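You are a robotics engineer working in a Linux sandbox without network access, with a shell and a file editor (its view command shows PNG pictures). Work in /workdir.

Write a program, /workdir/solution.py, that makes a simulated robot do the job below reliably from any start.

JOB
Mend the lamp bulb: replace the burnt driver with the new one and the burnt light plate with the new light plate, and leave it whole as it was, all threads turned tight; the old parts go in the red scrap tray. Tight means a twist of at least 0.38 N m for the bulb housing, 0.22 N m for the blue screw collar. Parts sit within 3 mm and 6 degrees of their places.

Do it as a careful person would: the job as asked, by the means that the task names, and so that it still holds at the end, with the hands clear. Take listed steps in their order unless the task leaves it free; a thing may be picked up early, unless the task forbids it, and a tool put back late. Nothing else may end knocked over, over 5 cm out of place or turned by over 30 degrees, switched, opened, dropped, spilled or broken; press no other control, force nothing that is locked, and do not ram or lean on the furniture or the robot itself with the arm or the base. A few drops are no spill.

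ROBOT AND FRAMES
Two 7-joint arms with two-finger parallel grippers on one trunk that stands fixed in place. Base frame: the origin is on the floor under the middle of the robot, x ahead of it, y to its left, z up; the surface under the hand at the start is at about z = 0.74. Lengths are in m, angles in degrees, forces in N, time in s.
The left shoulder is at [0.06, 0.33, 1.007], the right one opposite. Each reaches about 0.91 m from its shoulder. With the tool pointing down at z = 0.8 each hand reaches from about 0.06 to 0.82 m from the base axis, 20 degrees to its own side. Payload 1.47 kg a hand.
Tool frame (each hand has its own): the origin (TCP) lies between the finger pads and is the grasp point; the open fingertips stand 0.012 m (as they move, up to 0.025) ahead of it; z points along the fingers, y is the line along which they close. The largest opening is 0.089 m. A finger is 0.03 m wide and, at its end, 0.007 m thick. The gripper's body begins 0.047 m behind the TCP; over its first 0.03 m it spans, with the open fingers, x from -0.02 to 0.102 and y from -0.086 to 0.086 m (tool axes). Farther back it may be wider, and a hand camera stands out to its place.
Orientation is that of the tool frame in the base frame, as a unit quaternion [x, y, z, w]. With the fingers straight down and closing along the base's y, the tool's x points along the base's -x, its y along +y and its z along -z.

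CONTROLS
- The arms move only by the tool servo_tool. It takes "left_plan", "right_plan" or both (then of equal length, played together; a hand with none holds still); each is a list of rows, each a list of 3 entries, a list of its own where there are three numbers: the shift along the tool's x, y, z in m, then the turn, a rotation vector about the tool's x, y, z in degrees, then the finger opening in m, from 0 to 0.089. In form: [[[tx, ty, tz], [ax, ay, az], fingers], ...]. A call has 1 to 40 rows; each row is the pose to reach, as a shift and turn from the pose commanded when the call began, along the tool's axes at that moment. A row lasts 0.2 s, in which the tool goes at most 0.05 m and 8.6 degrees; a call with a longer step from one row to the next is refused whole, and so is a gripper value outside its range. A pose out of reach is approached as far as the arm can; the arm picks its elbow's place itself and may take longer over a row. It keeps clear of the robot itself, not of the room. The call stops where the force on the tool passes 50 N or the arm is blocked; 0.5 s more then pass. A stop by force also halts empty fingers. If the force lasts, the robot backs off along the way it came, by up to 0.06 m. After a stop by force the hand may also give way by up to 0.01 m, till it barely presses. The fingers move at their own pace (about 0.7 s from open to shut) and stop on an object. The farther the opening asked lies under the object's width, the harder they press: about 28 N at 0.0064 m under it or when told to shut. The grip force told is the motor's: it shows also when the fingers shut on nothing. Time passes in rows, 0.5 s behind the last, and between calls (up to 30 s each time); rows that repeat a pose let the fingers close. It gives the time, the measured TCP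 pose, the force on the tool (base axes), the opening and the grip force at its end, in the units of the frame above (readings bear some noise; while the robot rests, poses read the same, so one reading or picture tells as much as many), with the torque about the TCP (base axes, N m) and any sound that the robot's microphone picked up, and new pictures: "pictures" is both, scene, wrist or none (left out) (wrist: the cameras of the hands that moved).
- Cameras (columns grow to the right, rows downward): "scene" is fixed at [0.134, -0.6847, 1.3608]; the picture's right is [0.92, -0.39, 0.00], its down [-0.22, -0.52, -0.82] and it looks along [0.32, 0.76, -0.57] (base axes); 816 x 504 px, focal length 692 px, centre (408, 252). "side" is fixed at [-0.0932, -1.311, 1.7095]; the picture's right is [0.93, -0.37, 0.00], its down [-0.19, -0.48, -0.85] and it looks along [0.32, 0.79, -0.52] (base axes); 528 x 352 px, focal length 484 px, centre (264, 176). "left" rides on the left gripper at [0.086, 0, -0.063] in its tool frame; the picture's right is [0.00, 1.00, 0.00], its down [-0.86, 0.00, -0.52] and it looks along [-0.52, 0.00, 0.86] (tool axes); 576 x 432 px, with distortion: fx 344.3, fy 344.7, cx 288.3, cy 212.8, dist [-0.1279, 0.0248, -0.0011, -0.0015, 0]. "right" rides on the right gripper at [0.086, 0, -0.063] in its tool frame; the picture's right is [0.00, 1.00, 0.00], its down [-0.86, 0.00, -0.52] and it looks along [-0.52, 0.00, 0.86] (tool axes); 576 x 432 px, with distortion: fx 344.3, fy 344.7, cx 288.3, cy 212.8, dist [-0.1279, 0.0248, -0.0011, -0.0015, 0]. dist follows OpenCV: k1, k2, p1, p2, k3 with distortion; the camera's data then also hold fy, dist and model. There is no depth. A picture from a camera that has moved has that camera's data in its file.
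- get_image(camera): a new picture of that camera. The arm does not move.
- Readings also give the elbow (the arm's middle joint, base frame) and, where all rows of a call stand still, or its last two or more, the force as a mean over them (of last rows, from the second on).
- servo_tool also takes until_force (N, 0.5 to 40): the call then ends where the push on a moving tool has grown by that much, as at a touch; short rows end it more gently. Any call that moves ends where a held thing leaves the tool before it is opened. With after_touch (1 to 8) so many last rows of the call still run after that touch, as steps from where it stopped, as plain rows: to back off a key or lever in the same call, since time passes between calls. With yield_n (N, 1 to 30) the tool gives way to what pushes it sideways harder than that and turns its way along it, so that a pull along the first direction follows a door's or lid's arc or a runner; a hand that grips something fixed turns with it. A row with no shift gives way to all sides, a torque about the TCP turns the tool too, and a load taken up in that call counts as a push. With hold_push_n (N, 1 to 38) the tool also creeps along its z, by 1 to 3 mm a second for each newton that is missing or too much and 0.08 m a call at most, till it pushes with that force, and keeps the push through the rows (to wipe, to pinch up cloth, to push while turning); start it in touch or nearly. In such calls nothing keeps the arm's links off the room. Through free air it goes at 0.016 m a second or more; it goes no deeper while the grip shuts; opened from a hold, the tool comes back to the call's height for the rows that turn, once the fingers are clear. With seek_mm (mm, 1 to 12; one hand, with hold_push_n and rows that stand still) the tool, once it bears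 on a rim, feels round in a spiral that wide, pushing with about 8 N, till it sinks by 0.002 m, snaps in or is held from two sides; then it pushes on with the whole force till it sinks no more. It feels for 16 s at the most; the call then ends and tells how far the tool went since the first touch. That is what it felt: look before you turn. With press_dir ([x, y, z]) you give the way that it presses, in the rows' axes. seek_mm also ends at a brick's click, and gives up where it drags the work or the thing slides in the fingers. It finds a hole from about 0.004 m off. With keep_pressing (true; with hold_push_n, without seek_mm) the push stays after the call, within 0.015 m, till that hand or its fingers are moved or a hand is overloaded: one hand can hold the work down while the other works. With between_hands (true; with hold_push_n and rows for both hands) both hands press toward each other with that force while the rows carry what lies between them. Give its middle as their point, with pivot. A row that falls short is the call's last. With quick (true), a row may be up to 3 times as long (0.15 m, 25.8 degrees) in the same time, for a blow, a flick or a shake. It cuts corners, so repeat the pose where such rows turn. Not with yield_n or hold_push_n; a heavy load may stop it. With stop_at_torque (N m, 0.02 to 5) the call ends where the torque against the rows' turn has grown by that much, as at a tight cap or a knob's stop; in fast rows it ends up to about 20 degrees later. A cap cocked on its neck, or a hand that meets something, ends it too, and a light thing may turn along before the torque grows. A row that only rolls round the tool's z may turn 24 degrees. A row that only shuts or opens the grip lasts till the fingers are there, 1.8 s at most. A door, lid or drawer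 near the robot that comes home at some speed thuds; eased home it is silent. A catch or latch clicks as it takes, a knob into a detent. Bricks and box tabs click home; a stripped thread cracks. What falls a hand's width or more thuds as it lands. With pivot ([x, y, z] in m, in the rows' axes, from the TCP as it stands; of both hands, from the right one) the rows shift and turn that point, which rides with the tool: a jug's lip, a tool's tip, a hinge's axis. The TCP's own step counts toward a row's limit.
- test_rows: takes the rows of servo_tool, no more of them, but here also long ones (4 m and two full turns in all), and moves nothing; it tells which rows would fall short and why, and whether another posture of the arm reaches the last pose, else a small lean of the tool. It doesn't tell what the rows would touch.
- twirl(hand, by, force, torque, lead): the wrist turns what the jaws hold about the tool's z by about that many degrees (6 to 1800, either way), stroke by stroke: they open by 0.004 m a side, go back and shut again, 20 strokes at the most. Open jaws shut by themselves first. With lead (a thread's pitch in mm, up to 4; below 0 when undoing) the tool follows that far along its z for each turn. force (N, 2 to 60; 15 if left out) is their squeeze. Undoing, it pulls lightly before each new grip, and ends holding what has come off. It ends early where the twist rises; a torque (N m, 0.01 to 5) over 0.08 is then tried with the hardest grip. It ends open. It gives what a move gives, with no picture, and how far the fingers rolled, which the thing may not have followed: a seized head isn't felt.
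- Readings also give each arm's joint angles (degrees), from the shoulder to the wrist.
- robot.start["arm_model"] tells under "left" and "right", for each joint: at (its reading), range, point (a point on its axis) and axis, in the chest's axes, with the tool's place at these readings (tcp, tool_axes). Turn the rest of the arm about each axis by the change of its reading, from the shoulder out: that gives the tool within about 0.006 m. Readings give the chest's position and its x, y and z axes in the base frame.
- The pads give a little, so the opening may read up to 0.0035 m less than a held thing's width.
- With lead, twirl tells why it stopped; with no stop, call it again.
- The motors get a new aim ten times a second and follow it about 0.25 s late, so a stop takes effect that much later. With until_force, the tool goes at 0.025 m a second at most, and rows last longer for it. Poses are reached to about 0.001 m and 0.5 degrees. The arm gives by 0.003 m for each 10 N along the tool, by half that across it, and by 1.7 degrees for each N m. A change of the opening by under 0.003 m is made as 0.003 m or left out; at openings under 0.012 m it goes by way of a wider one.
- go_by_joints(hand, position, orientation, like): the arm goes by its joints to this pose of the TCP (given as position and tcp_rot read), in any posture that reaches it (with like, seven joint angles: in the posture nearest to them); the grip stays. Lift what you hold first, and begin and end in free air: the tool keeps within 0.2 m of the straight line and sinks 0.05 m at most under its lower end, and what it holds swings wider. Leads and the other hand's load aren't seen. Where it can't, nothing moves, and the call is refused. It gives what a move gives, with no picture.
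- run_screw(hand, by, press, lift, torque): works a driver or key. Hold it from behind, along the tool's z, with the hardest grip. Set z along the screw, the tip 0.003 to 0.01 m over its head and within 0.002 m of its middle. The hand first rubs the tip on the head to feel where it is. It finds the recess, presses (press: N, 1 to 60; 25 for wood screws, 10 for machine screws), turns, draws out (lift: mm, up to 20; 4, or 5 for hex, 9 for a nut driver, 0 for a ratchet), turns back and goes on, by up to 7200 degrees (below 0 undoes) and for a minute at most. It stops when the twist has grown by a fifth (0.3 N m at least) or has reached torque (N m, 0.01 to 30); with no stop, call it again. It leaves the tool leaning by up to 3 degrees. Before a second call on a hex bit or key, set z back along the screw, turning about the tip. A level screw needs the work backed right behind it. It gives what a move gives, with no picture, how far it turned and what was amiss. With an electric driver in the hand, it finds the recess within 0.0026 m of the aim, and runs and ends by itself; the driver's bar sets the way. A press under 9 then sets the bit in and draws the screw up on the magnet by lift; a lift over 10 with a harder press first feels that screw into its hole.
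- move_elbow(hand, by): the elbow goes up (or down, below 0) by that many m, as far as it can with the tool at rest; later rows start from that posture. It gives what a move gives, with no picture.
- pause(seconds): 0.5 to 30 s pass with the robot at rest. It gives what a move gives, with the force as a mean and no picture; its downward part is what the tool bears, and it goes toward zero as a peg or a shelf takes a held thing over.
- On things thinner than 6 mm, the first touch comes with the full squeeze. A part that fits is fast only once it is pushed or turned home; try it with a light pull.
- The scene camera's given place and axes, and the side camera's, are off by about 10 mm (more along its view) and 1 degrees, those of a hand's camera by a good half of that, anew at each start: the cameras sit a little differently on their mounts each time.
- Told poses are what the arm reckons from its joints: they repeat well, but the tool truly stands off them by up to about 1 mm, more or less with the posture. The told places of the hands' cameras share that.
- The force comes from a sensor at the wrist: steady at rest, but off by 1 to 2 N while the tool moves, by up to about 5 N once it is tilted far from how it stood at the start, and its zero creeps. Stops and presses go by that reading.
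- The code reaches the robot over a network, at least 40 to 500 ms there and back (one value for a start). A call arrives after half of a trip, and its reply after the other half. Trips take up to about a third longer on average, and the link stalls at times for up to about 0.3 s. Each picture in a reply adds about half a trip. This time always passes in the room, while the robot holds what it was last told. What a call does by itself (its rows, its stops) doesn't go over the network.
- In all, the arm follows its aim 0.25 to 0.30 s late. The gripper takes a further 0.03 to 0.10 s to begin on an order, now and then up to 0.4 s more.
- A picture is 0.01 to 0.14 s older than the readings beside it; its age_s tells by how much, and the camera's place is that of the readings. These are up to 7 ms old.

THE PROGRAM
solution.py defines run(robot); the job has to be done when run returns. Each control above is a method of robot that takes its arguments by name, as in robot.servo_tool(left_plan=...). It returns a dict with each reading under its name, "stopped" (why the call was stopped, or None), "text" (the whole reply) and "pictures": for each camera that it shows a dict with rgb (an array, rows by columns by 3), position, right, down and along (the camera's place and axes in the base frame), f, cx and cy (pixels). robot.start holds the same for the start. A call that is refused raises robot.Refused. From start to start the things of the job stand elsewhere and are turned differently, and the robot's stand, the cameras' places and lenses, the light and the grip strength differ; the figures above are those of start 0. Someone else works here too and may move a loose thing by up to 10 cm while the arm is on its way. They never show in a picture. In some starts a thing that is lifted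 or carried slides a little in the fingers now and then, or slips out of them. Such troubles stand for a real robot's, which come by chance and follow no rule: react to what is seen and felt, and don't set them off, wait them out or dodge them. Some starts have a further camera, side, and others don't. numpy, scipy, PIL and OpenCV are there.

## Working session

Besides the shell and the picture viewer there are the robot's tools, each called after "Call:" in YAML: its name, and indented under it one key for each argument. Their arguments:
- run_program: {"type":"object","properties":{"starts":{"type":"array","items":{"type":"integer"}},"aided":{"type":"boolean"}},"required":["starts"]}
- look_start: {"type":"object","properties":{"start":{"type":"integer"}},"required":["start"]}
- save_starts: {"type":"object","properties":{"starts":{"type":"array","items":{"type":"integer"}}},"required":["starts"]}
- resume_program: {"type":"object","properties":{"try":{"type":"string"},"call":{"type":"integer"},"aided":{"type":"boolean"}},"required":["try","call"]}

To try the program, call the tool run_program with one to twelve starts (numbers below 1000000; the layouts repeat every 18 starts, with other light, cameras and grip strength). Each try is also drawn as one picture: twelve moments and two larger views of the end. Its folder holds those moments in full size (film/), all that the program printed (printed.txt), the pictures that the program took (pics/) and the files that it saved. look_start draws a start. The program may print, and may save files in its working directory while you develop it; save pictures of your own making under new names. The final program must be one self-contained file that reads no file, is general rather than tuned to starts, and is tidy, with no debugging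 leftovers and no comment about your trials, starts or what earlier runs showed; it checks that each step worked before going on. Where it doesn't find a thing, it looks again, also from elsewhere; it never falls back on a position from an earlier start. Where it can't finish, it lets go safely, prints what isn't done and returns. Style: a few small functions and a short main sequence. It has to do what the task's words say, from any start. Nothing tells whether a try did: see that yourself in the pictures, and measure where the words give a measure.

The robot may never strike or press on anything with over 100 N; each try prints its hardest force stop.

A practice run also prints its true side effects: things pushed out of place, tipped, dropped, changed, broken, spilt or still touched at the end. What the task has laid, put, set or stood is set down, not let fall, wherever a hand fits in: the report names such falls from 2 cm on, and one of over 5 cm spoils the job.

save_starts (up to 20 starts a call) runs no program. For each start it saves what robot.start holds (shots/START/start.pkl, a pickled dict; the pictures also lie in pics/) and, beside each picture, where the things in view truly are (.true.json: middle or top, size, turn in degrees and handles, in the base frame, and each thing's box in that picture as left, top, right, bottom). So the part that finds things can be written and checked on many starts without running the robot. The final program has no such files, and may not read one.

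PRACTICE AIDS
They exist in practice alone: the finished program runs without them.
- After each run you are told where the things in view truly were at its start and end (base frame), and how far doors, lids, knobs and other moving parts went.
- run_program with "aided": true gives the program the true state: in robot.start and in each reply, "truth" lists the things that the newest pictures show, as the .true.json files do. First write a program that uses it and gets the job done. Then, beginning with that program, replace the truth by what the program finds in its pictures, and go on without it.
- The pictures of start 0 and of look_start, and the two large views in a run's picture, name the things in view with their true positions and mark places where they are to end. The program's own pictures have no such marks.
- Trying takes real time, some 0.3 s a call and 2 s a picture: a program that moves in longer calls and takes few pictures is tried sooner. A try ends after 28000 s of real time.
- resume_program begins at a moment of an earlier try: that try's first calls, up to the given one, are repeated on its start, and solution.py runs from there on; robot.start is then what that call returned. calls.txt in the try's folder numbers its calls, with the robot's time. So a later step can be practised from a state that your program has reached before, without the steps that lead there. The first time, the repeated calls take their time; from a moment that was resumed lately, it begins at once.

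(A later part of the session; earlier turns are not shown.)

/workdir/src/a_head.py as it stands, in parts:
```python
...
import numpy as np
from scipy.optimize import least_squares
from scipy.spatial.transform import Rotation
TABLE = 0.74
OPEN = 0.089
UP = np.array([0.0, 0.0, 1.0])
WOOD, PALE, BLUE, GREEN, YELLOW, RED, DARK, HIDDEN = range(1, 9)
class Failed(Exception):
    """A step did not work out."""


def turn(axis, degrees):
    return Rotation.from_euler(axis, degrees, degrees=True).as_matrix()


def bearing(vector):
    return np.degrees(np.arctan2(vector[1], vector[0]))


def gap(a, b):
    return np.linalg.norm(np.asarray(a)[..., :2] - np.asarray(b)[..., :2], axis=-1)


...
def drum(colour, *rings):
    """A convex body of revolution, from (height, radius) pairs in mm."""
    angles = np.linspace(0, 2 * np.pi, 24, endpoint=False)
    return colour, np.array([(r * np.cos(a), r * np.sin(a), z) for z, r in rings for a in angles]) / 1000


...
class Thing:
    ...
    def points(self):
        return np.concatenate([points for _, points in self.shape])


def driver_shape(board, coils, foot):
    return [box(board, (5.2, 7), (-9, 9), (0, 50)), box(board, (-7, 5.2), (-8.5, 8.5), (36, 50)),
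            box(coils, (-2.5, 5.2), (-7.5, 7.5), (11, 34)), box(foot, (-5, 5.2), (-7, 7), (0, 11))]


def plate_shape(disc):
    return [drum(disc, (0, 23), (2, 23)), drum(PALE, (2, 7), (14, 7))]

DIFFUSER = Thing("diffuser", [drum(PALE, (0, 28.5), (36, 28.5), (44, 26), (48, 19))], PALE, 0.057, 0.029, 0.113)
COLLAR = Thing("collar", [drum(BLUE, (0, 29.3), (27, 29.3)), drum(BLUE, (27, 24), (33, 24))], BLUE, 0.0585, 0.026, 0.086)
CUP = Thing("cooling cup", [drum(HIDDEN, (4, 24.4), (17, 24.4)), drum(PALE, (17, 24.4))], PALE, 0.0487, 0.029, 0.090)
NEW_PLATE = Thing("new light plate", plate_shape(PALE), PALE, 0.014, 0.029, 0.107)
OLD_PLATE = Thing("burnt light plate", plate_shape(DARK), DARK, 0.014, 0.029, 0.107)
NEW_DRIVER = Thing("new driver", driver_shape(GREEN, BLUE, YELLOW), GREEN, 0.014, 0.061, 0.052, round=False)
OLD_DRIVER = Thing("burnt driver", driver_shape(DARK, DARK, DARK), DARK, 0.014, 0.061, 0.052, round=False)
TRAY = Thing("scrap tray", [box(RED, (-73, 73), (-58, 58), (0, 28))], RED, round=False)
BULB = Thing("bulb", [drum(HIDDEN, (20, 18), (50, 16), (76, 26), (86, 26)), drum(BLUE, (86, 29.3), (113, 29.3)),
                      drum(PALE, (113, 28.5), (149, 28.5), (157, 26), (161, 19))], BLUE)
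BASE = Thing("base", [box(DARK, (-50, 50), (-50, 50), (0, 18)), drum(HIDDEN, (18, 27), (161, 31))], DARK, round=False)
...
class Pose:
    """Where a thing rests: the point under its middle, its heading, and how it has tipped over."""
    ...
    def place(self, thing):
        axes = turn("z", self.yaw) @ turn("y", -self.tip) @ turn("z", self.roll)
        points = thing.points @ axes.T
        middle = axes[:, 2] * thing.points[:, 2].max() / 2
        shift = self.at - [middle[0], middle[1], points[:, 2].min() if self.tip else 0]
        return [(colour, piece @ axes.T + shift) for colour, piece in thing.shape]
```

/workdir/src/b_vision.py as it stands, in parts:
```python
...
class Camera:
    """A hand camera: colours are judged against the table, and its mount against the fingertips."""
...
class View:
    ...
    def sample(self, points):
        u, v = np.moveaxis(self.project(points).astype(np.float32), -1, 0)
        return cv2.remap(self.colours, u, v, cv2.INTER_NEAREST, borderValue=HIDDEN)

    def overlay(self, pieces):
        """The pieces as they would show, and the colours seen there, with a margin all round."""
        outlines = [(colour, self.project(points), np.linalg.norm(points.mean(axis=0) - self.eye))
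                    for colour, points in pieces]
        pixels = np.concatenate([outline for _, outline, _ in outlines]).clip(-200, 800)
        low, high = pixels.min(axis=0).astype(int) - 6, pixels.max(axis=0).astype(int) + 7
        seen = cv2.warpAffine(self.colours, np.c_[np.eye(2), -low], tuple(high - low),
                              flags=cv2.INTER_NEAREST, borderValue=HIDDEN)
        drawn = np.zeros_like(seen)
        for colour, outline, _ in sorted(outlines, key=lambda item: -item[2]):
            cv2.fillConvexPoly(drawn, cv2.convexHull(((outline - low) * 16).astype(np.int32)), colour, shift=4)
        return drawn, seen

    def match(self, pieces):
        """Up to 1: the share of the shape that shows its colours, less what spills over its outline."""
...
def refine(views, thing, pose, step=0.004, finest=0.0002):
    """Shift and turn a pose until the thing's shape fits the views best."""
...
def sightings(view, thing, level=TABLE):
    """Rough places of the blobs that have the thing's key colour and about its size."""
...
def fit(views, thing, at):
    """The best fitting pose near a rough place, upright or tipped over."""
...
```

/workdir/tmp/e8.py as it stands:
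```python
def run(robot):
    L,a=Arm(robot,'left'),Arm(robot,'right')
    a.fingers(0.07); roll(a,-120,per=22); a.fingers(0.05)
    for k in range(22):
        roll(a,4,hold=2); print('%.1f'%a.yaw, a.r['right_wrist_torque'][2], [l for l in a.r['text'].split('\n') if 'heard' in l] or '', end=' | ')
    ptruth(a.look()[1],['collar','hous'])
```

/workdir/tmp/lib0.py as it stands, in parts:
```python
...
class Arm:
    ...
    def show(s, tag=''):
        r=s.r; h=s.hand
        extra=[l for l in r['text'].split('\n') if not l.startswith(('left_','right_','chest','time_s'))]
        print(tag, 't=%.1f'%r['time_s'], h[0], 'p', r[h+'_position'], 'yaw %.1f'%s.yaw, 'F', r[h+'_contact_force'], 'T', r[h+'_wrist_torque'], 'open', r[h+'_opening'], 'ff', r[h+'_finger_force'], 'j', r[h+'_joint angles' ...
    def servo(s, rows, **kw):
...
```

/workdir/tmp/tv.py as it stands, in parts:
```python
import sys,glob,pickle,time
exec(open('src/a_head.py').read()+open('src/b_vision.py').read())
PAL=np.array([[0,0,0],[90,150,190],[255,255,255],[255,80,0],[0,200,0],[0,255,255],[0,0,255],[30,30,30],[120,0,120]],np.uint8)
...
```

```bash
cd /workdir; cat > src/c_arm.py <<'E'
# ---------------------------------------------------------------- moving

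def tool_axes(yaw, lean=0.0):
    """Fingers down, leaning toward the heading; the camera rides on the other side."""
    return turn("z", yaw) @ turn("y", -lean) @ np.diag([-1.0, 1.0, -1.0])


class Arm:
    """One arm. Its wrist turns once round, from the heading that points away from its shoulder."""

    def __init__(self, robot, side):
        self.robot, self.side, self.state = robot, side, robot.start
        self.sign = 1 if side == "left" else -1
        self.shoulder = np.array([0.06, 0.33 * self.sign, 1.007])
        self.grip, self.held, self.camera = OPEN, None, None
        self.yaw = self.azimuth(self.pos) + 180 + self.sign * self.read("joint angles")[6]
        self.update(robot.start)

    def read(self, name):
        return np.array(self.state[f"{self.side}_{name}"])

    @property
    def pos(self):
        return self.read("position")

    def azimuth(self, p):
        return bearing(p - self.shoulder)

    def update(self, state):
        self.state = state
        self.axes = Rotation.from_quat(self.read("tcp_rot")).as_matrix()
        self.yaw += wrapped(bearing(self.axes[:, 1]) - 90 - self.yaw)
        self.lean = np.degrees(np.arctan2(-self.axes[2, 0], -self.axes[2, 2]))

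    def play(self, poses, **options):
        """Pass through (x, y, z, yaw, lean) poses; returns why the arm stopped early, if it did."""
        rows = [[(self.axes.T @ (pose[:3] - self.pos)).tolist(),
                 Rotation.from_matrix(self.axes.T @ tool_axes(*pose[3:])).as_rotvec(degrees=True).tolist(),
                 self.grip] for pose in poses]
        self.update(self.robot.servo_tool(**{self.side + "_plan": rows}, **options))
        stopped = self.state["stopped"]
        if self.held and (self.read("opening") < self.held.width - 0.005 or "left the tool" in (stopped or "")):
            thing, self.held = self.held, None
            raise Retry(f"the {thing.name} slipped out of the fingers")
        return stopped

    def move(self, p, yaw=None, lean=None, step=0.04, twist=7.5, **options):
        """A straight move in rows of at most this step and twist."""
        start = np.r_[self.pos, self.yaw, self.lean]
        end = np.r_[p, self.yaw if yaw is None else yaw, self.lean if lean is None else lean]
        count = int(max(np.linalg.norm((end - start)[:3]) / step, np.linalg.norm((end - start)[3:]) / twist)) + 1
        poses = np.linspace(start, end, count + 1)[1:]
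        for part in np.array_split(poses, -(-count // int(min(170 // twist, 39)))):
            if stopped := self.play([*part, part[-1]], **options):
                return stopped

    def go(self, p, yaw=None, lean=None):
        """A move through free air, which has to arrive."""
        if yaw is not None:
            yaw = self.azimuth(p) + (yaw - self.azimuth(p)) % 360
        if self.move(p, yaw, lean) or np.linalg.norm(self.pos - p) > 0.015:
            raise Retry(f"the {self.side} hand did not get to {np.round(p, 2)}")

    def rise(self, z=CLEAR):
        if self.pos[2] < z - 0.005:
            self.go(at_height(self.pos, z))

    def travel(self, p, yaw, lean=0.0):
        """Go to a pose over the top of everything that stands about."""
        if gap(self.pos, p) > 0.02 or abs(wrapped(yaw - self.yaw)) > 20:
            self.rise()
            self.go(at_height(p, max(p[2], CLEAR)), yaw, lean)
        self.go(p, yaw, lean)

    def lower(self, p, step=0.002, force=3):
        """Sink to a point or to the first touch; returns how far above the point that ended."""
        self.move(p, step=step, until_force=force)
        return self.pos[2] - p[2]

    def fingers(self, opening):
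        self.grip, self.held = float(np.clip(opening, 0, OPEN)), None
        self.play([np.r_[self.pos, self.yaw, self.lean]] * 2)

    def seize(self, thing):
        self.fingers(thing.width - 0.01)
        if not -0.004 < self.read("opening") - thing.width < 0.006:
            raise Retry(f"the fingers did not close on the {thing.name}")
        self.held = thing

    def picture(self):
        return self.robot.get_image(camera=self.side)["pictures"][self.side]

    def look(self):
        if not self.held and self.grip < OPEN:
            self.fingers(OPEN)
        return self.camera.view(self.picture())

    def withdraw(self):
        """Up and out to the arm's own side."""
        rest = np.array([0.29, 0.56 * self.sign, 1.1])
        if gap(self.pos, rest) > 0.02:
            self.rise()
            self.go(at_height(self.pos, 1.1) - 0.1 * (self.pos - self.shoulder) * [1, 1, 0])
            self.go(rest, self.azimuth(rest) + 180 - 120 * self.sign, 0)
            self.update(self.robot.move_elbow(hand=self.side, by=0.2))

    def survey(self, lookouts):
        """Views from high over the table."""
        pictures = []
        self.rise()
        self.fingers(OPEN)
        for x, y, yaw in lookouts:
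            self.go(np.array([x, y * self.sign, 1.15]), yaw * self.sign, 0)
            pictures.append(self.picture())
        self.camera = self.camera or Camera(pictures, self.pos, self.axes)
        self.withdraw()
        return [self.camera.view(picture) for picture in pictures]


E
cat > src/d_bench.py <<'E'
# ---------------------------------------------------------------- the table and what stands on it

LOOKOUTS = [(0.25, 0.25, 10), (0.27, 0.05, -20), (0.5, 0.2, 10)]
OTHER_LOOKOUTS = [(0.4, 0.35, -90), (0.55, 0.1, 130), (0.4, 0.0, 50)]
CELL = 0.005
GRID = np.stack(np.meshgrid(np.arange(0, 1, CELL), np.arange(-0.6, 0.6, CELL), [TABLE], indexing="ij"), -1)[:, :, 0]
HAND = np.array([*product((-15, 15), (-62, 62), [-10]), *product((-15, 15), (-80, 80), [-30]),
                 *product((-22, 22), (-86, -43, 0, 43, 86), [-47]), *product((60, 102), (-20, 20), [-47]),
                 *product((-45, 45), (-55, 0, 55), (-100, -180, -270))]) / 1000


class Bench:
    """Where things are, and where there is room."""

    def __init__(self, arms):
        self.arms, self.places = arms, {}
        for arm in arms:
            arm.withdraw()
        views = [view for arm in arms for view in arm.survey(LOOKOUTS)]
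        bare = np.any([view.sample(GRID) == WOOD for view in views], axis=0)
        bare = cv2.medianBlur(bare.astype(np.uint8), 3) > 0
        self.room = (distance_transform_edt(bare) - distance_transform_edt(~bare)) * CELL
        cv2.imwrite("room.png", np.clip(128 + self.room * 1200 + 30 * np.sign(self.room), 0, 255)[::-1, ::-1])  #DEV
        for thing in (BULB, TRAY, NEW_DRIVER, NEW_PLATE):
            self.spot(thing, views) or self.search(thing)
        self.bulb = self.places.pop(BULB).at
        self.base_yaw = wrapped(max((refine(views, BASE, Pose(self.bulb, yaw)) for yaw in (-30, 0, 30)),
                                    key=lambda pose: pose.score).yaw, 90)
        note("base", self.bulb, self.base_yaw)  #DEV

    def spot(self, thing, views):
        """Note the thing's place, if the views show it on the table apart from the other things."""
        others = [pose.at for other, pose in self.places.items() if other not in (thing, TRAY)]
        poses = [fit([view], thing, at) for view in views for at in sightings(view, thing)
                 if abs(at[1]) < 0.5 and all(gap(at, other) > 0.025 for other in others) and view.on_wood(thing, at)]
        note("spot", thing.name, *[(pose.at[:2], round(pose.yaw), pose.tip, pose.roll, round(pose.score, 2)) for pose in poses])  #DEV
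        poses = [pose for pose in poses if pose.score > 0.5]
        if poses:
            best = max(poses, key=lambda pose: sum(max(view.match(pose.place(thing)), 0) for view in views))
            self.places[thing] = best
            return best

    def search(self, thing):
        for lookouts, arm in product((LOOKOUTS, OTHER_LOOKOUTS), self.arms[::-1]):
            if pose := self.spot(thing, self.take_turn(arm).survey(lookouts)):
                return pose
        raise Failed(f"the {thing.name} is nowhere to be seen")

    def take_turn(self, arm):
        for other in self.arms:
            if other is not arm:
                other.withdraw()
        return arm

    def clearance(self, points, but=None):
        """How far points keep from things; what is unknown is taken to slope up from the bare table."""
        cells = np.clip(((points - GRID[0, 0])[..., :2] / CELL).round().astype(int), 0, np.array(self.room.shape) - 1)
        heights = points[..., 2] - TABLE
        drums = [(self.bulb, 0.03, 0.12)] + [(pose.at, thing.radius, thing.height) for thing, pose in self.places.items()
                                             if thing is not but]
        return np.min([self.room[cells[..., 0], cells[..., 1]] + heights / 2, heights]
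                      + [np.maximum(gap(points, at) - radius, heights - top) for at, radius, top in drums], axis=0)

    def ease(self, arm, p, yaw, lean, but=None):
        """The least margin of a hand's pose: to things, to the end of its reach, to its wrist's stops."""
        axes = tool_axes(yaw, lean)
        reach = 0.72 - np.linalg.norm(at_height(p, CLEAR) - 0.27 * axes[:, 2] - arm.shoulder)
        wrist = (abs(wrapped(yaw - arm.azimuth(p))) - 20) / 1000
        return min(self.clearance(p + HAND @ axes.T, but).min(), reach, wrist, 0.03 - abs(lean) / 2000)

    def way(self, arm, p, yaws=None, leans=(0,), turns=(0,), but=None):
        """(margin, yaw, lean) of the easiest way to hold the hand at a point and turn it there."""
        yaws = np.arange(0, 360, 15) if yaws is None else yaws
        ways = [(min(self.ease(arm, p, yaw + extra, lean, but) for extra in turns), yaw, lean)
                for yaw, lean in product(yaws, leans)]
        return max(ways, key=lambda way: way[0] - abs(wrapped(way[1] - arm.azimuth(p) - 150)) / 1e5)

    def free_spot(self, arms, but=None):
        """A roomy place on the table that these arms reach, near the bulb."""
        spots = GRID[::2, ::2].reshape(-1, 3)
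        ground = np.min([self.room[::2, ::2].ravel(), gap(spots, self.bulb) - 0.07]
                        + [gap(spots, pose.at) - thing.radius for thing, pose in self.places.items() if thing is not but]
                        + [0.21 - abs(gap(spots, arm.shoulder) - 0.48) + 0.05 for arm in arms], axis=0)
        merit = np.minimum(ground, 0.085) - 0.05 * gap(spots, self.bulb) - 0.03 * spots[:, 0]
        note("free spot", spots[merit.argmax()], ground[merit.argmax()])  #DEV
        return spots[merit.argmax()]


E
cat > src/e_job.py <<'E'
# ---------------------------------------------------------------- handling parts

def grip_point(thing, pose):
    return pose.at + (0.029 if pose.tip else thing.hold) * UP


def grip_yaws(thing, pose, square=False):
    if pose.tip:
        return pose.yaw + np.array([0, 180])
    return None if thing.round else pose.yaw + np.array([90, 270] if square else [0, 90, 180, 270])


class Mender:
    def __init__(self, arms):
        self.bench = Bench(arms)
        self.places = self.bench.places
        self.arm = min(arms, key=lambda arm: max(gap(arm.shoulder, self.bench.bulb), gap(arm.shoulder, self.places[TRAY].at)))
        self.pocket_yaw = self.bench.base_yaw

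    def in_bulb(self, thing, over=0.0):
        return self.bench.bulb + (thing.seat + thing.hold + over) * UP

    def hover(self, arm, thing, yaw, lean):
        """Look at a thing from close by; it has to be about where it was."""
        known = self.places[thing]
        self.bench.take_turn(arm).rise()
        arm.fingers(OPEN)
        arm.travel(known.at + 0.095 * UP, yaw, lean)
        seen = self.bench.spot(thing, [arm.look()]) or self.bench.search(thing)
        if gap(seen.at, known.at) > 0.02 or seen.tip != known.tip:
            raise Retry(f"the {thing.name} is not where it was")
        return seen

    def reach_for(self, arm, thing, p, yaw, lean=0.0):
        """Come down over a thing and grip it."""
        arm.travel(p + 0.06 * UP, yaw, lean)
        arm.fingers(thing.width + 0.03)
        if arm.lower(p, step=0.004, force=4) > 0.004:
            raise Retry(f"the fingers came down on something beside the {thing.name}")
        arm.seize(thing)

    def set_down(self, arm, p, yaw, lean=0.0):
        """Lower what the hand holds till it rests, let go and leave upward."""
        thing = arm.held
        arm.travel(p + 0.02 * UP, yaw, lean)
        over = arm.lower(p - 0.004 * UP) - 0.004
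        note("set down", thing.name, over)  #DEV
        arm.fingers(thing.width + 0.03)
        arm.rise()

    def park(self, arm, height=None, heading=None, lean=0.0):
        """Stand what the hand holds on a free spot; returns the spot and the hand's yaw."""
        thing = arm.held
        height = height or thing.hold
        self.places.pop(thing, None)
        for _ in range(4):
            spot = self.bench.free_spot({arm, self.arm})
            yaws = None if heading is None else [arm.azimuth(spot) + heading]
            _, yaw, _ = self.bench.way(arm, spot + height * UP, yaws, [lean])
            arm.travel(at_height(spot, CLEAR), yaw, lean)
            near = gap(GRID, spot) < 0.045
            if np.mean(np.isin(arm.look().sample(GRID)[near], (WOOD, HIDDEN))) > 0.9:
                break
            note("spot is taken")  #DEV
            self.bench.room = np.minimum(self.bench.room, gap(GRID, spot) - 0.045)
        self.places[thing] = Pose(spot)
        self.set_down(arm, spot + height * UP, yaw, lean)
        return yaw

    def shift(self, thing):
        """Fetch a thing from an awkward place to a free spot, with whichever arm gets at it best."""
        def way(arm):
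            pose = self.places[thing]
            return self.bench.way(arm, grip_point(thing, pose), grip_yaws(thing, pose), (0, -10, -20), but=thing)
        arm = max(self.bench.arms, key=lambda arm: way(arm)[0] + 0.01 * (arm is self.arm))
        pose = self.hover(arm, thing, *way(arm)[1:])
        _, yaw, lean = way(arm)
        note("shift", arm.side, way(arm))  #DEV
        p = grip_point(thing, pose)
        self.reach_for(arm, thing, p, yaw, lean)
        turned = self.park(arm, p[2] - TABLE, 90 + wrapped(yaw - pose.yaw) if pose.tip else None, lean) - yaw
        self.places[thing] = replace(pose, at=self.places[thing].at, yaw=pose.yaw + turned)

    def stand_up(self, thing):
        """Take a lying driver by its head with a leaning hand, and tip it onto its foot."""
        arm = self.arm
        pose = self.hover(arm, thing, self.places[thing].yaw, 0)
        tips = pose.at + turn("z", pose.yaw) @ [-0.014, 0, 0.007]
        self.reach_for(arm, thing, tips - 0.025 * tool_axes(pose.yaw, 25)[:, 2], pose.yaw, 25)
        spot = pose.at
        arm.go(at_height(arm.pos, TABLE + 0.1))
        p = spot + 0.039 * UP - 0.025 * tool_axes(pose.yaw, -65)[:, 2]
        arm.go(p + 0.05 * UP, pose.yaw, -65)
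        self.places[thing] = Pose(spot, pose.yaw)
        self.set_down(arm, p, pose.yaw, -65)
        arm.go(arm.pos, lean=0)

    def pick(self, thing):
        """Take a part from the table, centred in the fingers by two grips at right angles."""
        def way():
            pose = self.places[thing]
            return self.bench.way(arm, grip_point(thing, pose), grip_yaws(thing, pose, True), turns=(0, 45, 90), but=thing)
        arm = self.arm
        if self.places[thing].tip:
            self.shift(thing)
            self.stand_up(thing)
        note("pick", thing.name, way())  #DEV
        if way()[0] < 0.005:
            self.shift(thing)
        pose = self.hover(arm, thing, way()[1] + 90, 0)
        yaw = way()[1]
        self.reach_for(arm, thing, grip_point(thing, pose), yaw + 90)
        middle = at_height(arm.pos, TABLE + thing.hold)
        arm.fingers(thing.width + 0.025)
        arm.go(middle, yaw, 0)
        arm.go(middle, yaw, 0)
        arm.seize(thing)
        self.places[thing] = Pose(middle - thing.hold * UP, pose.yaw)
        note("offset", (middle - arm.pos) @ arm.axes)  #DEV

    def board_side(self, thing):
        """The yaw of the held driver's board, counted from the hand's."""
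        arm = self.arm
        view = arm.look()
        fits = {side: refine([view], thing, Pose(arm.pos - thing.hold * UP, arm.yaw + side), 0.001).score for side in (90, -90)}
        note("board", fits)  #DEV
        return max(fits, key=fits.get)

    def scrap(self, side):
        """Set what the hand holds down in one half of the tray."""
        arm, thing = self.arm, self.arm.held
        for _ in range(4):
            tray = self.places[TRAY]
            p = tray.at + turn("z", wrapped(tray.yaw + 90, 180) - 90) @ [0.03 * side, 0, 0.004 + thing.hold]
            _, yaw, lean = self.bench.way(arm, p, leans=(0, -10, -20), but=TRAY)
            arm.travel(at_height(p, CLEAR), yaw, lean)
            seen = self.bench.spot(TRAY, [arm.look()])
            if seen and gap(seen.at, tray.at) < 0.012:
                if thing is OLD_DRIVER:  #DEV
                    self.board_side(thing)  #DEV
                return self.set_down(arm, p, yaw, lean)
        raise Failed("the tray is lost")

    def grip_in_bulb(self, thing, yaw, room=0.03):
        arm = self.bench.take_turn(self.arm)
        arm.rise()
        arm.fingers(thing.width + room)
        arm.travel(self.in_bulb(thing, 0.035), yaw)
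        if arm.lower(self.in_bulb(thing), step=0.004, force=4) > 0.003:
            raise Retry(f"the fingers came down on the {thing.name}")
        arm.seize(thing)

    def lift_out(self, thing, yaw, room=0.03):
        self.grip_in_bulb(thing, yaw, room)
        self.arm.move(self.in_bulb(thing, 0.024), step=0.003)
        self.arm.rise()

    def put_in(self, thing, yaw, rest=0.0):
        """Lower the held part onto its seat."""
        arm = self.arm
        arm.travel(self.in_bulb(thing, 0.03), yaw)
        arm.go(self.in_bulb(thing, 0.03), yaw)
        arm.picture()  #DEV
        over = arm.lower(self.in_bulb(thing, rest - 0.004)) - 0.004
        note("put in", thing.name, over, arm.pos - self.bench.bulb)  #DEV
        arm.picture()  #DEV
        if over > 0.002:
            self.park(arm)
            raise Retry(f"the {thing.name} did not go in")

    def let_go(self, room=0.02):
        self.arm.fingers(self.arm.held.width + room)
        self.arm.rise()

    # ------------------------------------------------------------ the steps

    def front(self, heading=150):
        return self.arm.azimuth(self.bench.bulb) + heading

    def remove_diffuser(self):
        arm = self.bench.take_turn(self.arm)
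        arm.travel(self.bench.bulb + 0.22 * UP, self.front(100))
        self.bench.bulb = refine([arm.look()], BULB, Pose(self.bench.bulb)).at
        note("bulb", self.bench.bulb)  #DEV
        self.lift_out(DIFFUSER, self.front(100))
        self.park(arm)

    def feel_axis(self):
        """The fixed collar draws the hand that grips it onto the bulb's axis."""
        arm = self.arm
        self.grip_in_bulb(COLLAR, self.pocket_yaw + 90)
        for yaw in (180, 90, None):
            across = arm.axes[:, 1] * [1, 1, 0]
            self.bench.bulb = self.bench.bulb + across * (across @ (arm.pos - self.bench.bulb))
            note("axis", self.bench.bulb)  #DEV
            arm.fingers(0.08)
            if yaw:
                arm.go(self.in_bulb(COLLAR), self.pocket_yaw + yaw, 0)
                arm.seize(COLLAR)

    def remove_collar(self):
        arm = self.arm
        height = 0.0
        for stroke in range(8):
            arm.fingers(0.078)
            arm.go(self.in_bulb(COLLAR, height), self.front(55), 0)
            arm.seize(COLLAR)
            height += PITCH * 240 / 360
            arm.move(self.in_bulb(COLLAR, height), arm.yaw + 240, twist=15)
            if stroke >= 4 and not arm.move(arm.pos + 0.012 * UP, step=0.002, until_force=5):
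                arm.rise()
                return self.park(arm)
        raise Failed("the collar does not come off")

    def remove(self, thing, side=None):
        self.lift_out(thing, self.pocket_yaw + 90, 0.01 if thing is OLD_DRIVER else 0.025)
        if side:
            self.scrap(side)
        else:
            self.park(self.arm)

    def install(self, thing):
        self.pick(thing)
        side = self.board_side(thing) if thing is NEW_DRIVER else -90
        self.put_in(thing, self.pocket_yaw - side)
        self.let_go(0.007 if thing is NEW_DRIVER else 0.02)
        del self.places[thing]

    def screw_on_collar(self):
        arm = self.arm
        self.pick(COLLAR)
        self.put_in(COLLAR, self.front(180), 3 * PITCH)
        del self.places[COLLAR]
        for _ in range(9):
            by = arm.yaw - self.front(55)
            p = at_height(self.bench.bulb, arm.pos[2] - PITCH * by / 360)
            if arm.move(p, arm.yaw - by, twist=8, stop_at_torque=0.12):
                break
            arm.fingers(0.078)
            arm.go(at_height(self.bench.bulb, arm.pos[2]), self.front(295), 0)
            arm.seize(COLLAR)
        arm.fingers(0.078)
        arm.go(self.in_bulb(COLLAR), self.front(200), 0)
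        zero = arm.read("wrist_torque")[2]
        arm.seize(COLLAR)
        for _ in range(30):
            arm.move(arm.pos, arm.yaw - 4)
            if arm.read("wrist_torque")[2] - zero > 0.45:
                return self.let_go()
        raise Failed("the collar does not get tight")

    def snap_on_diffuser(self):
        arm = self.arm
        self.pick(DIFFUSER)
        self.put_in(DIFFUSER, self.front(), 0.001)
        self.let_go()
        del self.places[DIFFUSER]
        top = self.bench.bulb + (DIFFUSER.seat + DIFFUSER.height + 0.025) * UP
        arm.rise(top[2] + 0.015)
        arm.fingers(0.01)
        arm.lower(top - 0.003 * UP)
        for _ in range(10):
            arm.move(arm.pos - 0.0015 * UP)
            if "snap" in arm.state["text"] or arm.read("contact_force")[2] > 42:
                break
        arm.rise(top[2] + 0.03)


def persist(mender, step, *args):
    for _ in range(5):
        try:
            note("==== step", step.__name__, *[getattr(a, "name", a) for a in args])  #DEV
            return step(*args)
        except Retry as trouble:
            print(trouble)
            note("RETRY", trouble)  #DEV
            for arm in mender.bench.arms:
                if arm.pos[2] < 1.05:
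                    peek(arm)  #DEV
                    arm.fingers(arm.read("opening") + 0.01)
                    arm.rise()
                    peek(arm)  #DEV
            if "slipped" in str(trouble): raise Failed("slip")  #DEV
    raise Failed("no luck")


def run(robot):
    robot = Logged(robot)  #DEV
    arms = [Arm(robot, "right"), Arm(robot, "left")]
    try:
        mender = Mender(arms)
        for step in [(mender.remove_diffuser,), (mender.feel_axis,), (mender.remove_collar,), (mender.remove, OLD_PLATE, 1),
                     (mender.remove, CUP), (mender.remove, OLD_DRIVER, -1), (mender.install, NEW_DRIVER), (mender.install, CUP),
                     (mender.install, NEW_PLATE), (mender.screw_on_collar,), (mender.snap_on_diffuser,)]:
            persist(mender, *step)
        print("done")
    except Failed as trouble:
        print("Not done:", trouble)
    for arm in arms:
        arm.withdraw()
E
cat > src/z_dev.py <<'E'


import time as _time, pickle as _pickle
_log = open("log.txt", "a", buffering=1)
np.set_printoptions(precision=4, suppress=True, linewidth=200)


def _fmt(x):
    if isinstance(x, (float, np.floating)): return "%.4f" % x
    if isinstance(x, tuple): return "(" + " ".join(_fmt(y) for y in x) + ")"
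    if isinstance(x, dict): return " ".join("%s:%s" % (k, _fmt(v)) for k, v in x.items())
    return str(x)


def note(*a):
    print("#", *[_fmt(x) for x in a], file=_log)


def peek(arm):
    arm.picture(); arm.robot.get_image(camera="scene")


class Logged:
    def __init__(self, robot):
        self.r, self.start, self.Refused, self.n, self.seen, self.last = robot, robot.start, robot.Refused, 0, {}, {}
        self.truth(robot.start)

    def truth(self, reply):
        for t in reply.get("truth") or []:
            if "centre" not in t: continue
            s = "%s c%s yaw %s tilt %s z%s" % (t["name"], t["centre"], t["yaw"], t.get("tilt"), t.get("foot_top_z"))
            if self.seen.get(t["name"]) != s:
                self.seen[t["name"]] = s
                print("      T", s, file=_log)

    def __getattr__(self, name):
        def call(**kw):
            reply = getattr(self.r, name)(**kw)
            self.n += 1
            if name == "get_image":
                print("%d image %s" % (self.n, kw["camera"]), file=_log)
                if kw["camera"] != "scene":
                    _pickle.dump(dict(pic=reply["pictures"][kw["camera"]], truth=reply.get("truth"), side=kw["camera"], state=self.last),
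                                 open("p%03d.pkl" % self.n, "wb"))
            else:
                self.last = {k: v for k, v in reply.items() if k not in ("pictures", "truth", "text")}
                side = kw.get("hand") or ("left" if "left_plan" in kw else "right")
                g = lambda k: np.array(reply[side + "_" + k])
                A = Rotation.from_quat(g("tcp_rot")).as_matrix()
                extra = [l[:110] for l in reply["text"].split("\n") if not l.startswith(("left_", "right_", "chest", "time_s", "left joints", "right joints"))]
                opts = {k: v for k, v in kw.items() if not k.endswith("plan") and k != "hand"}
                print("%d %s t%.0f %s n%d %s y%.1f l%.1f F%s T%s o%.4f g%.0f j%s" % (
                    self.n, side[0].upper(), reply["time_s"], "" if name == "servo_tool" else name, len(kw.get(side + "_plan", [])), g("position"),
                    bearing(A[:, 1]) - 90, np.degrees(np.arctan2(-A[2, 0], -A[2, 2])), g("contact_force").tolist(), g("wrist_torque").tolist(),
                    g("opening"), g("finger_force"), g("joint angles")[4:].round().astype(int).tolist()), _fmt(opts), *extra, file=_log)
            self.truth(reply)
            return reply
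        return call
E
cat > build.py <<'E'
import sys,glob,re
mode=sys.argv[1] if len(sys.argv)>1 else 'dev'
s=''.join(open(f).read() for f in sorted(glob.glob('/workdir/src/[a-y]_*.py')))
if mode=='final':
    s=''.join(l for l in s.splitlines(True) if not l.rstrip().endswith('#DEV'))
else:
    s+=open('/workdir/src/z_dev.py').read()
    for f in sys.argv[2:]: s+='\n'+open(f).read()
open('/workdir/solution.py','w').write(s); compile(s,'solution.py','exec'); print(mode,len(s.splitlines()),'lines')
E
python3 - <<'E'
s=open('src/a_head.py').read()
s=s.replace("from scipy.optimize","from scipy.ndimage import distance_transform_edt\nfrom scipy.optimize")
s=s.replace("OPEN = 0.089\n","CLEAR = TABLE + 0.19     # the TCP's height on its way\nOPEN = 0.089\nPITCH = 0.002\n")
s=s.replace('''    """A step did not work out."""
''','''    """The job cannot go on."""


class Retry(Failed):
    """A step went wrong and may be tried again."""
''')
s=s.replace('''def gap(a, b):''','''def wrapped(degrees, period=360):
    return (degrees + period / 2) % period - period / 2


def at_height(p, z):
    return np.array([p[0], p[1], z])


def gap(a, b):''')
s=s.replace('''        return np.concatenate([points for _, points in self.shape])
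''','''        return np.concatenate([points for _, points in self.shape])

    @property
    def radius(self):
        return gap(self.points, (0, 0)).max()

    @property
    def height(self):
        return self.points[:, 2].max()
''')
s=s.replace("axes[:, 2] * thing.points[:, 2].max() / 2","axes[:, 2] * thing.height / 2")
open('src/a_head.py','w').write(s+('' if s.endswith('\n\n\n') else '\n'))
s=open('src/b_vision.py').read()
s=s.replace('''    def overlay(self, pieces):''','''    def on_wood(self, thing, at):
        """Whether a good part of the ground round a thing's place shows the table."""
        ring = self.sample(at + drum(WOOD, (0, 1000 * thing.radius + 45))[1][None])
        return (ring == WOOD).sum() > 0.3 * (ring != HIDDEN).sum()

    def overlay(self, pieces):''')
open('src/b_vision.py','w').write(s)
E
python3 build.py dev
```

```text
dev 824 lines
```

Call:
run_program:
  starts: [0]
  aided: true

```text
start 0: the program ran to its end; ended at 340 s after 173 calls; force stops 0; side effects: none; picture: runs/014_start0/film.png
truly, at the start (base frame, m): new driver middle [0.504, -0.166, 0.765], turned -88.0 degrees; new light plate middle [0.371, -0.225, 0.747], turned -137.0 degrees; bulb housing middle [0.445, -0.08, 0.798], turned -90.0 degrees; blue screw collar middle [0.445, -0.08, 0.842], turned -90.0 degrees; white diffuser middle [0.445, -0.08, 0.877], turned -90.0 degrees; bulb scrap top [0.334, 0.086, 0.744], turned -93.0 degrees; red scrap tray middle [0.334, 0.086, 0.754], turned -93.0 degrees; leaflet middle [0.653, -0.01, 0.873], turned -81.0 degrees
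truly, at the end (base frame, m): new driver middle [0.504, -0.166, 0.765], turned -88.0 degrees; cooling cup middle [0.28, 0.26, 0.751], turned 60.0 degrees; new light plate middle [0.371, -0.225, 0.747], turned -137.0 degrees; bulb housing middle [0.445, -0.08, 0.798], turned -90.0 degrees; blue screw collar middle [0.37, -0.34, 0.756], turned -148.0 degrees; white diffuser middle [0.29, -0.09, 0.764], turned -13.0 degrees; burnt driver middle [0.445, -0.08, 0.817], turned -90.0 degrees; burnt light plate middle [0.333, 0.064, 0.751], turned 75.0 degrees; bulb scrap top [0.334, 0.086, 0.744], turned -93.0 degrees; long reflector rod middle [0.455, -0.71, 0.753], turned -89.0 degrees; folded dipole middle [0.455, -0.782, 0.76], turned -90.0 degrees
[ WARN:0@107.017] global loadsave.cpp:1063 imwrite_ Unsupported depth image for selected encoder is fallbacked to CV_8U.
the fingers came down on the burnt driver
the fingers came down on the burnt driver
the fingers came down on the burnt driver
the fingers came down on the burnt driver
the fingers came down on the burnt driver
Not done: no luck
```

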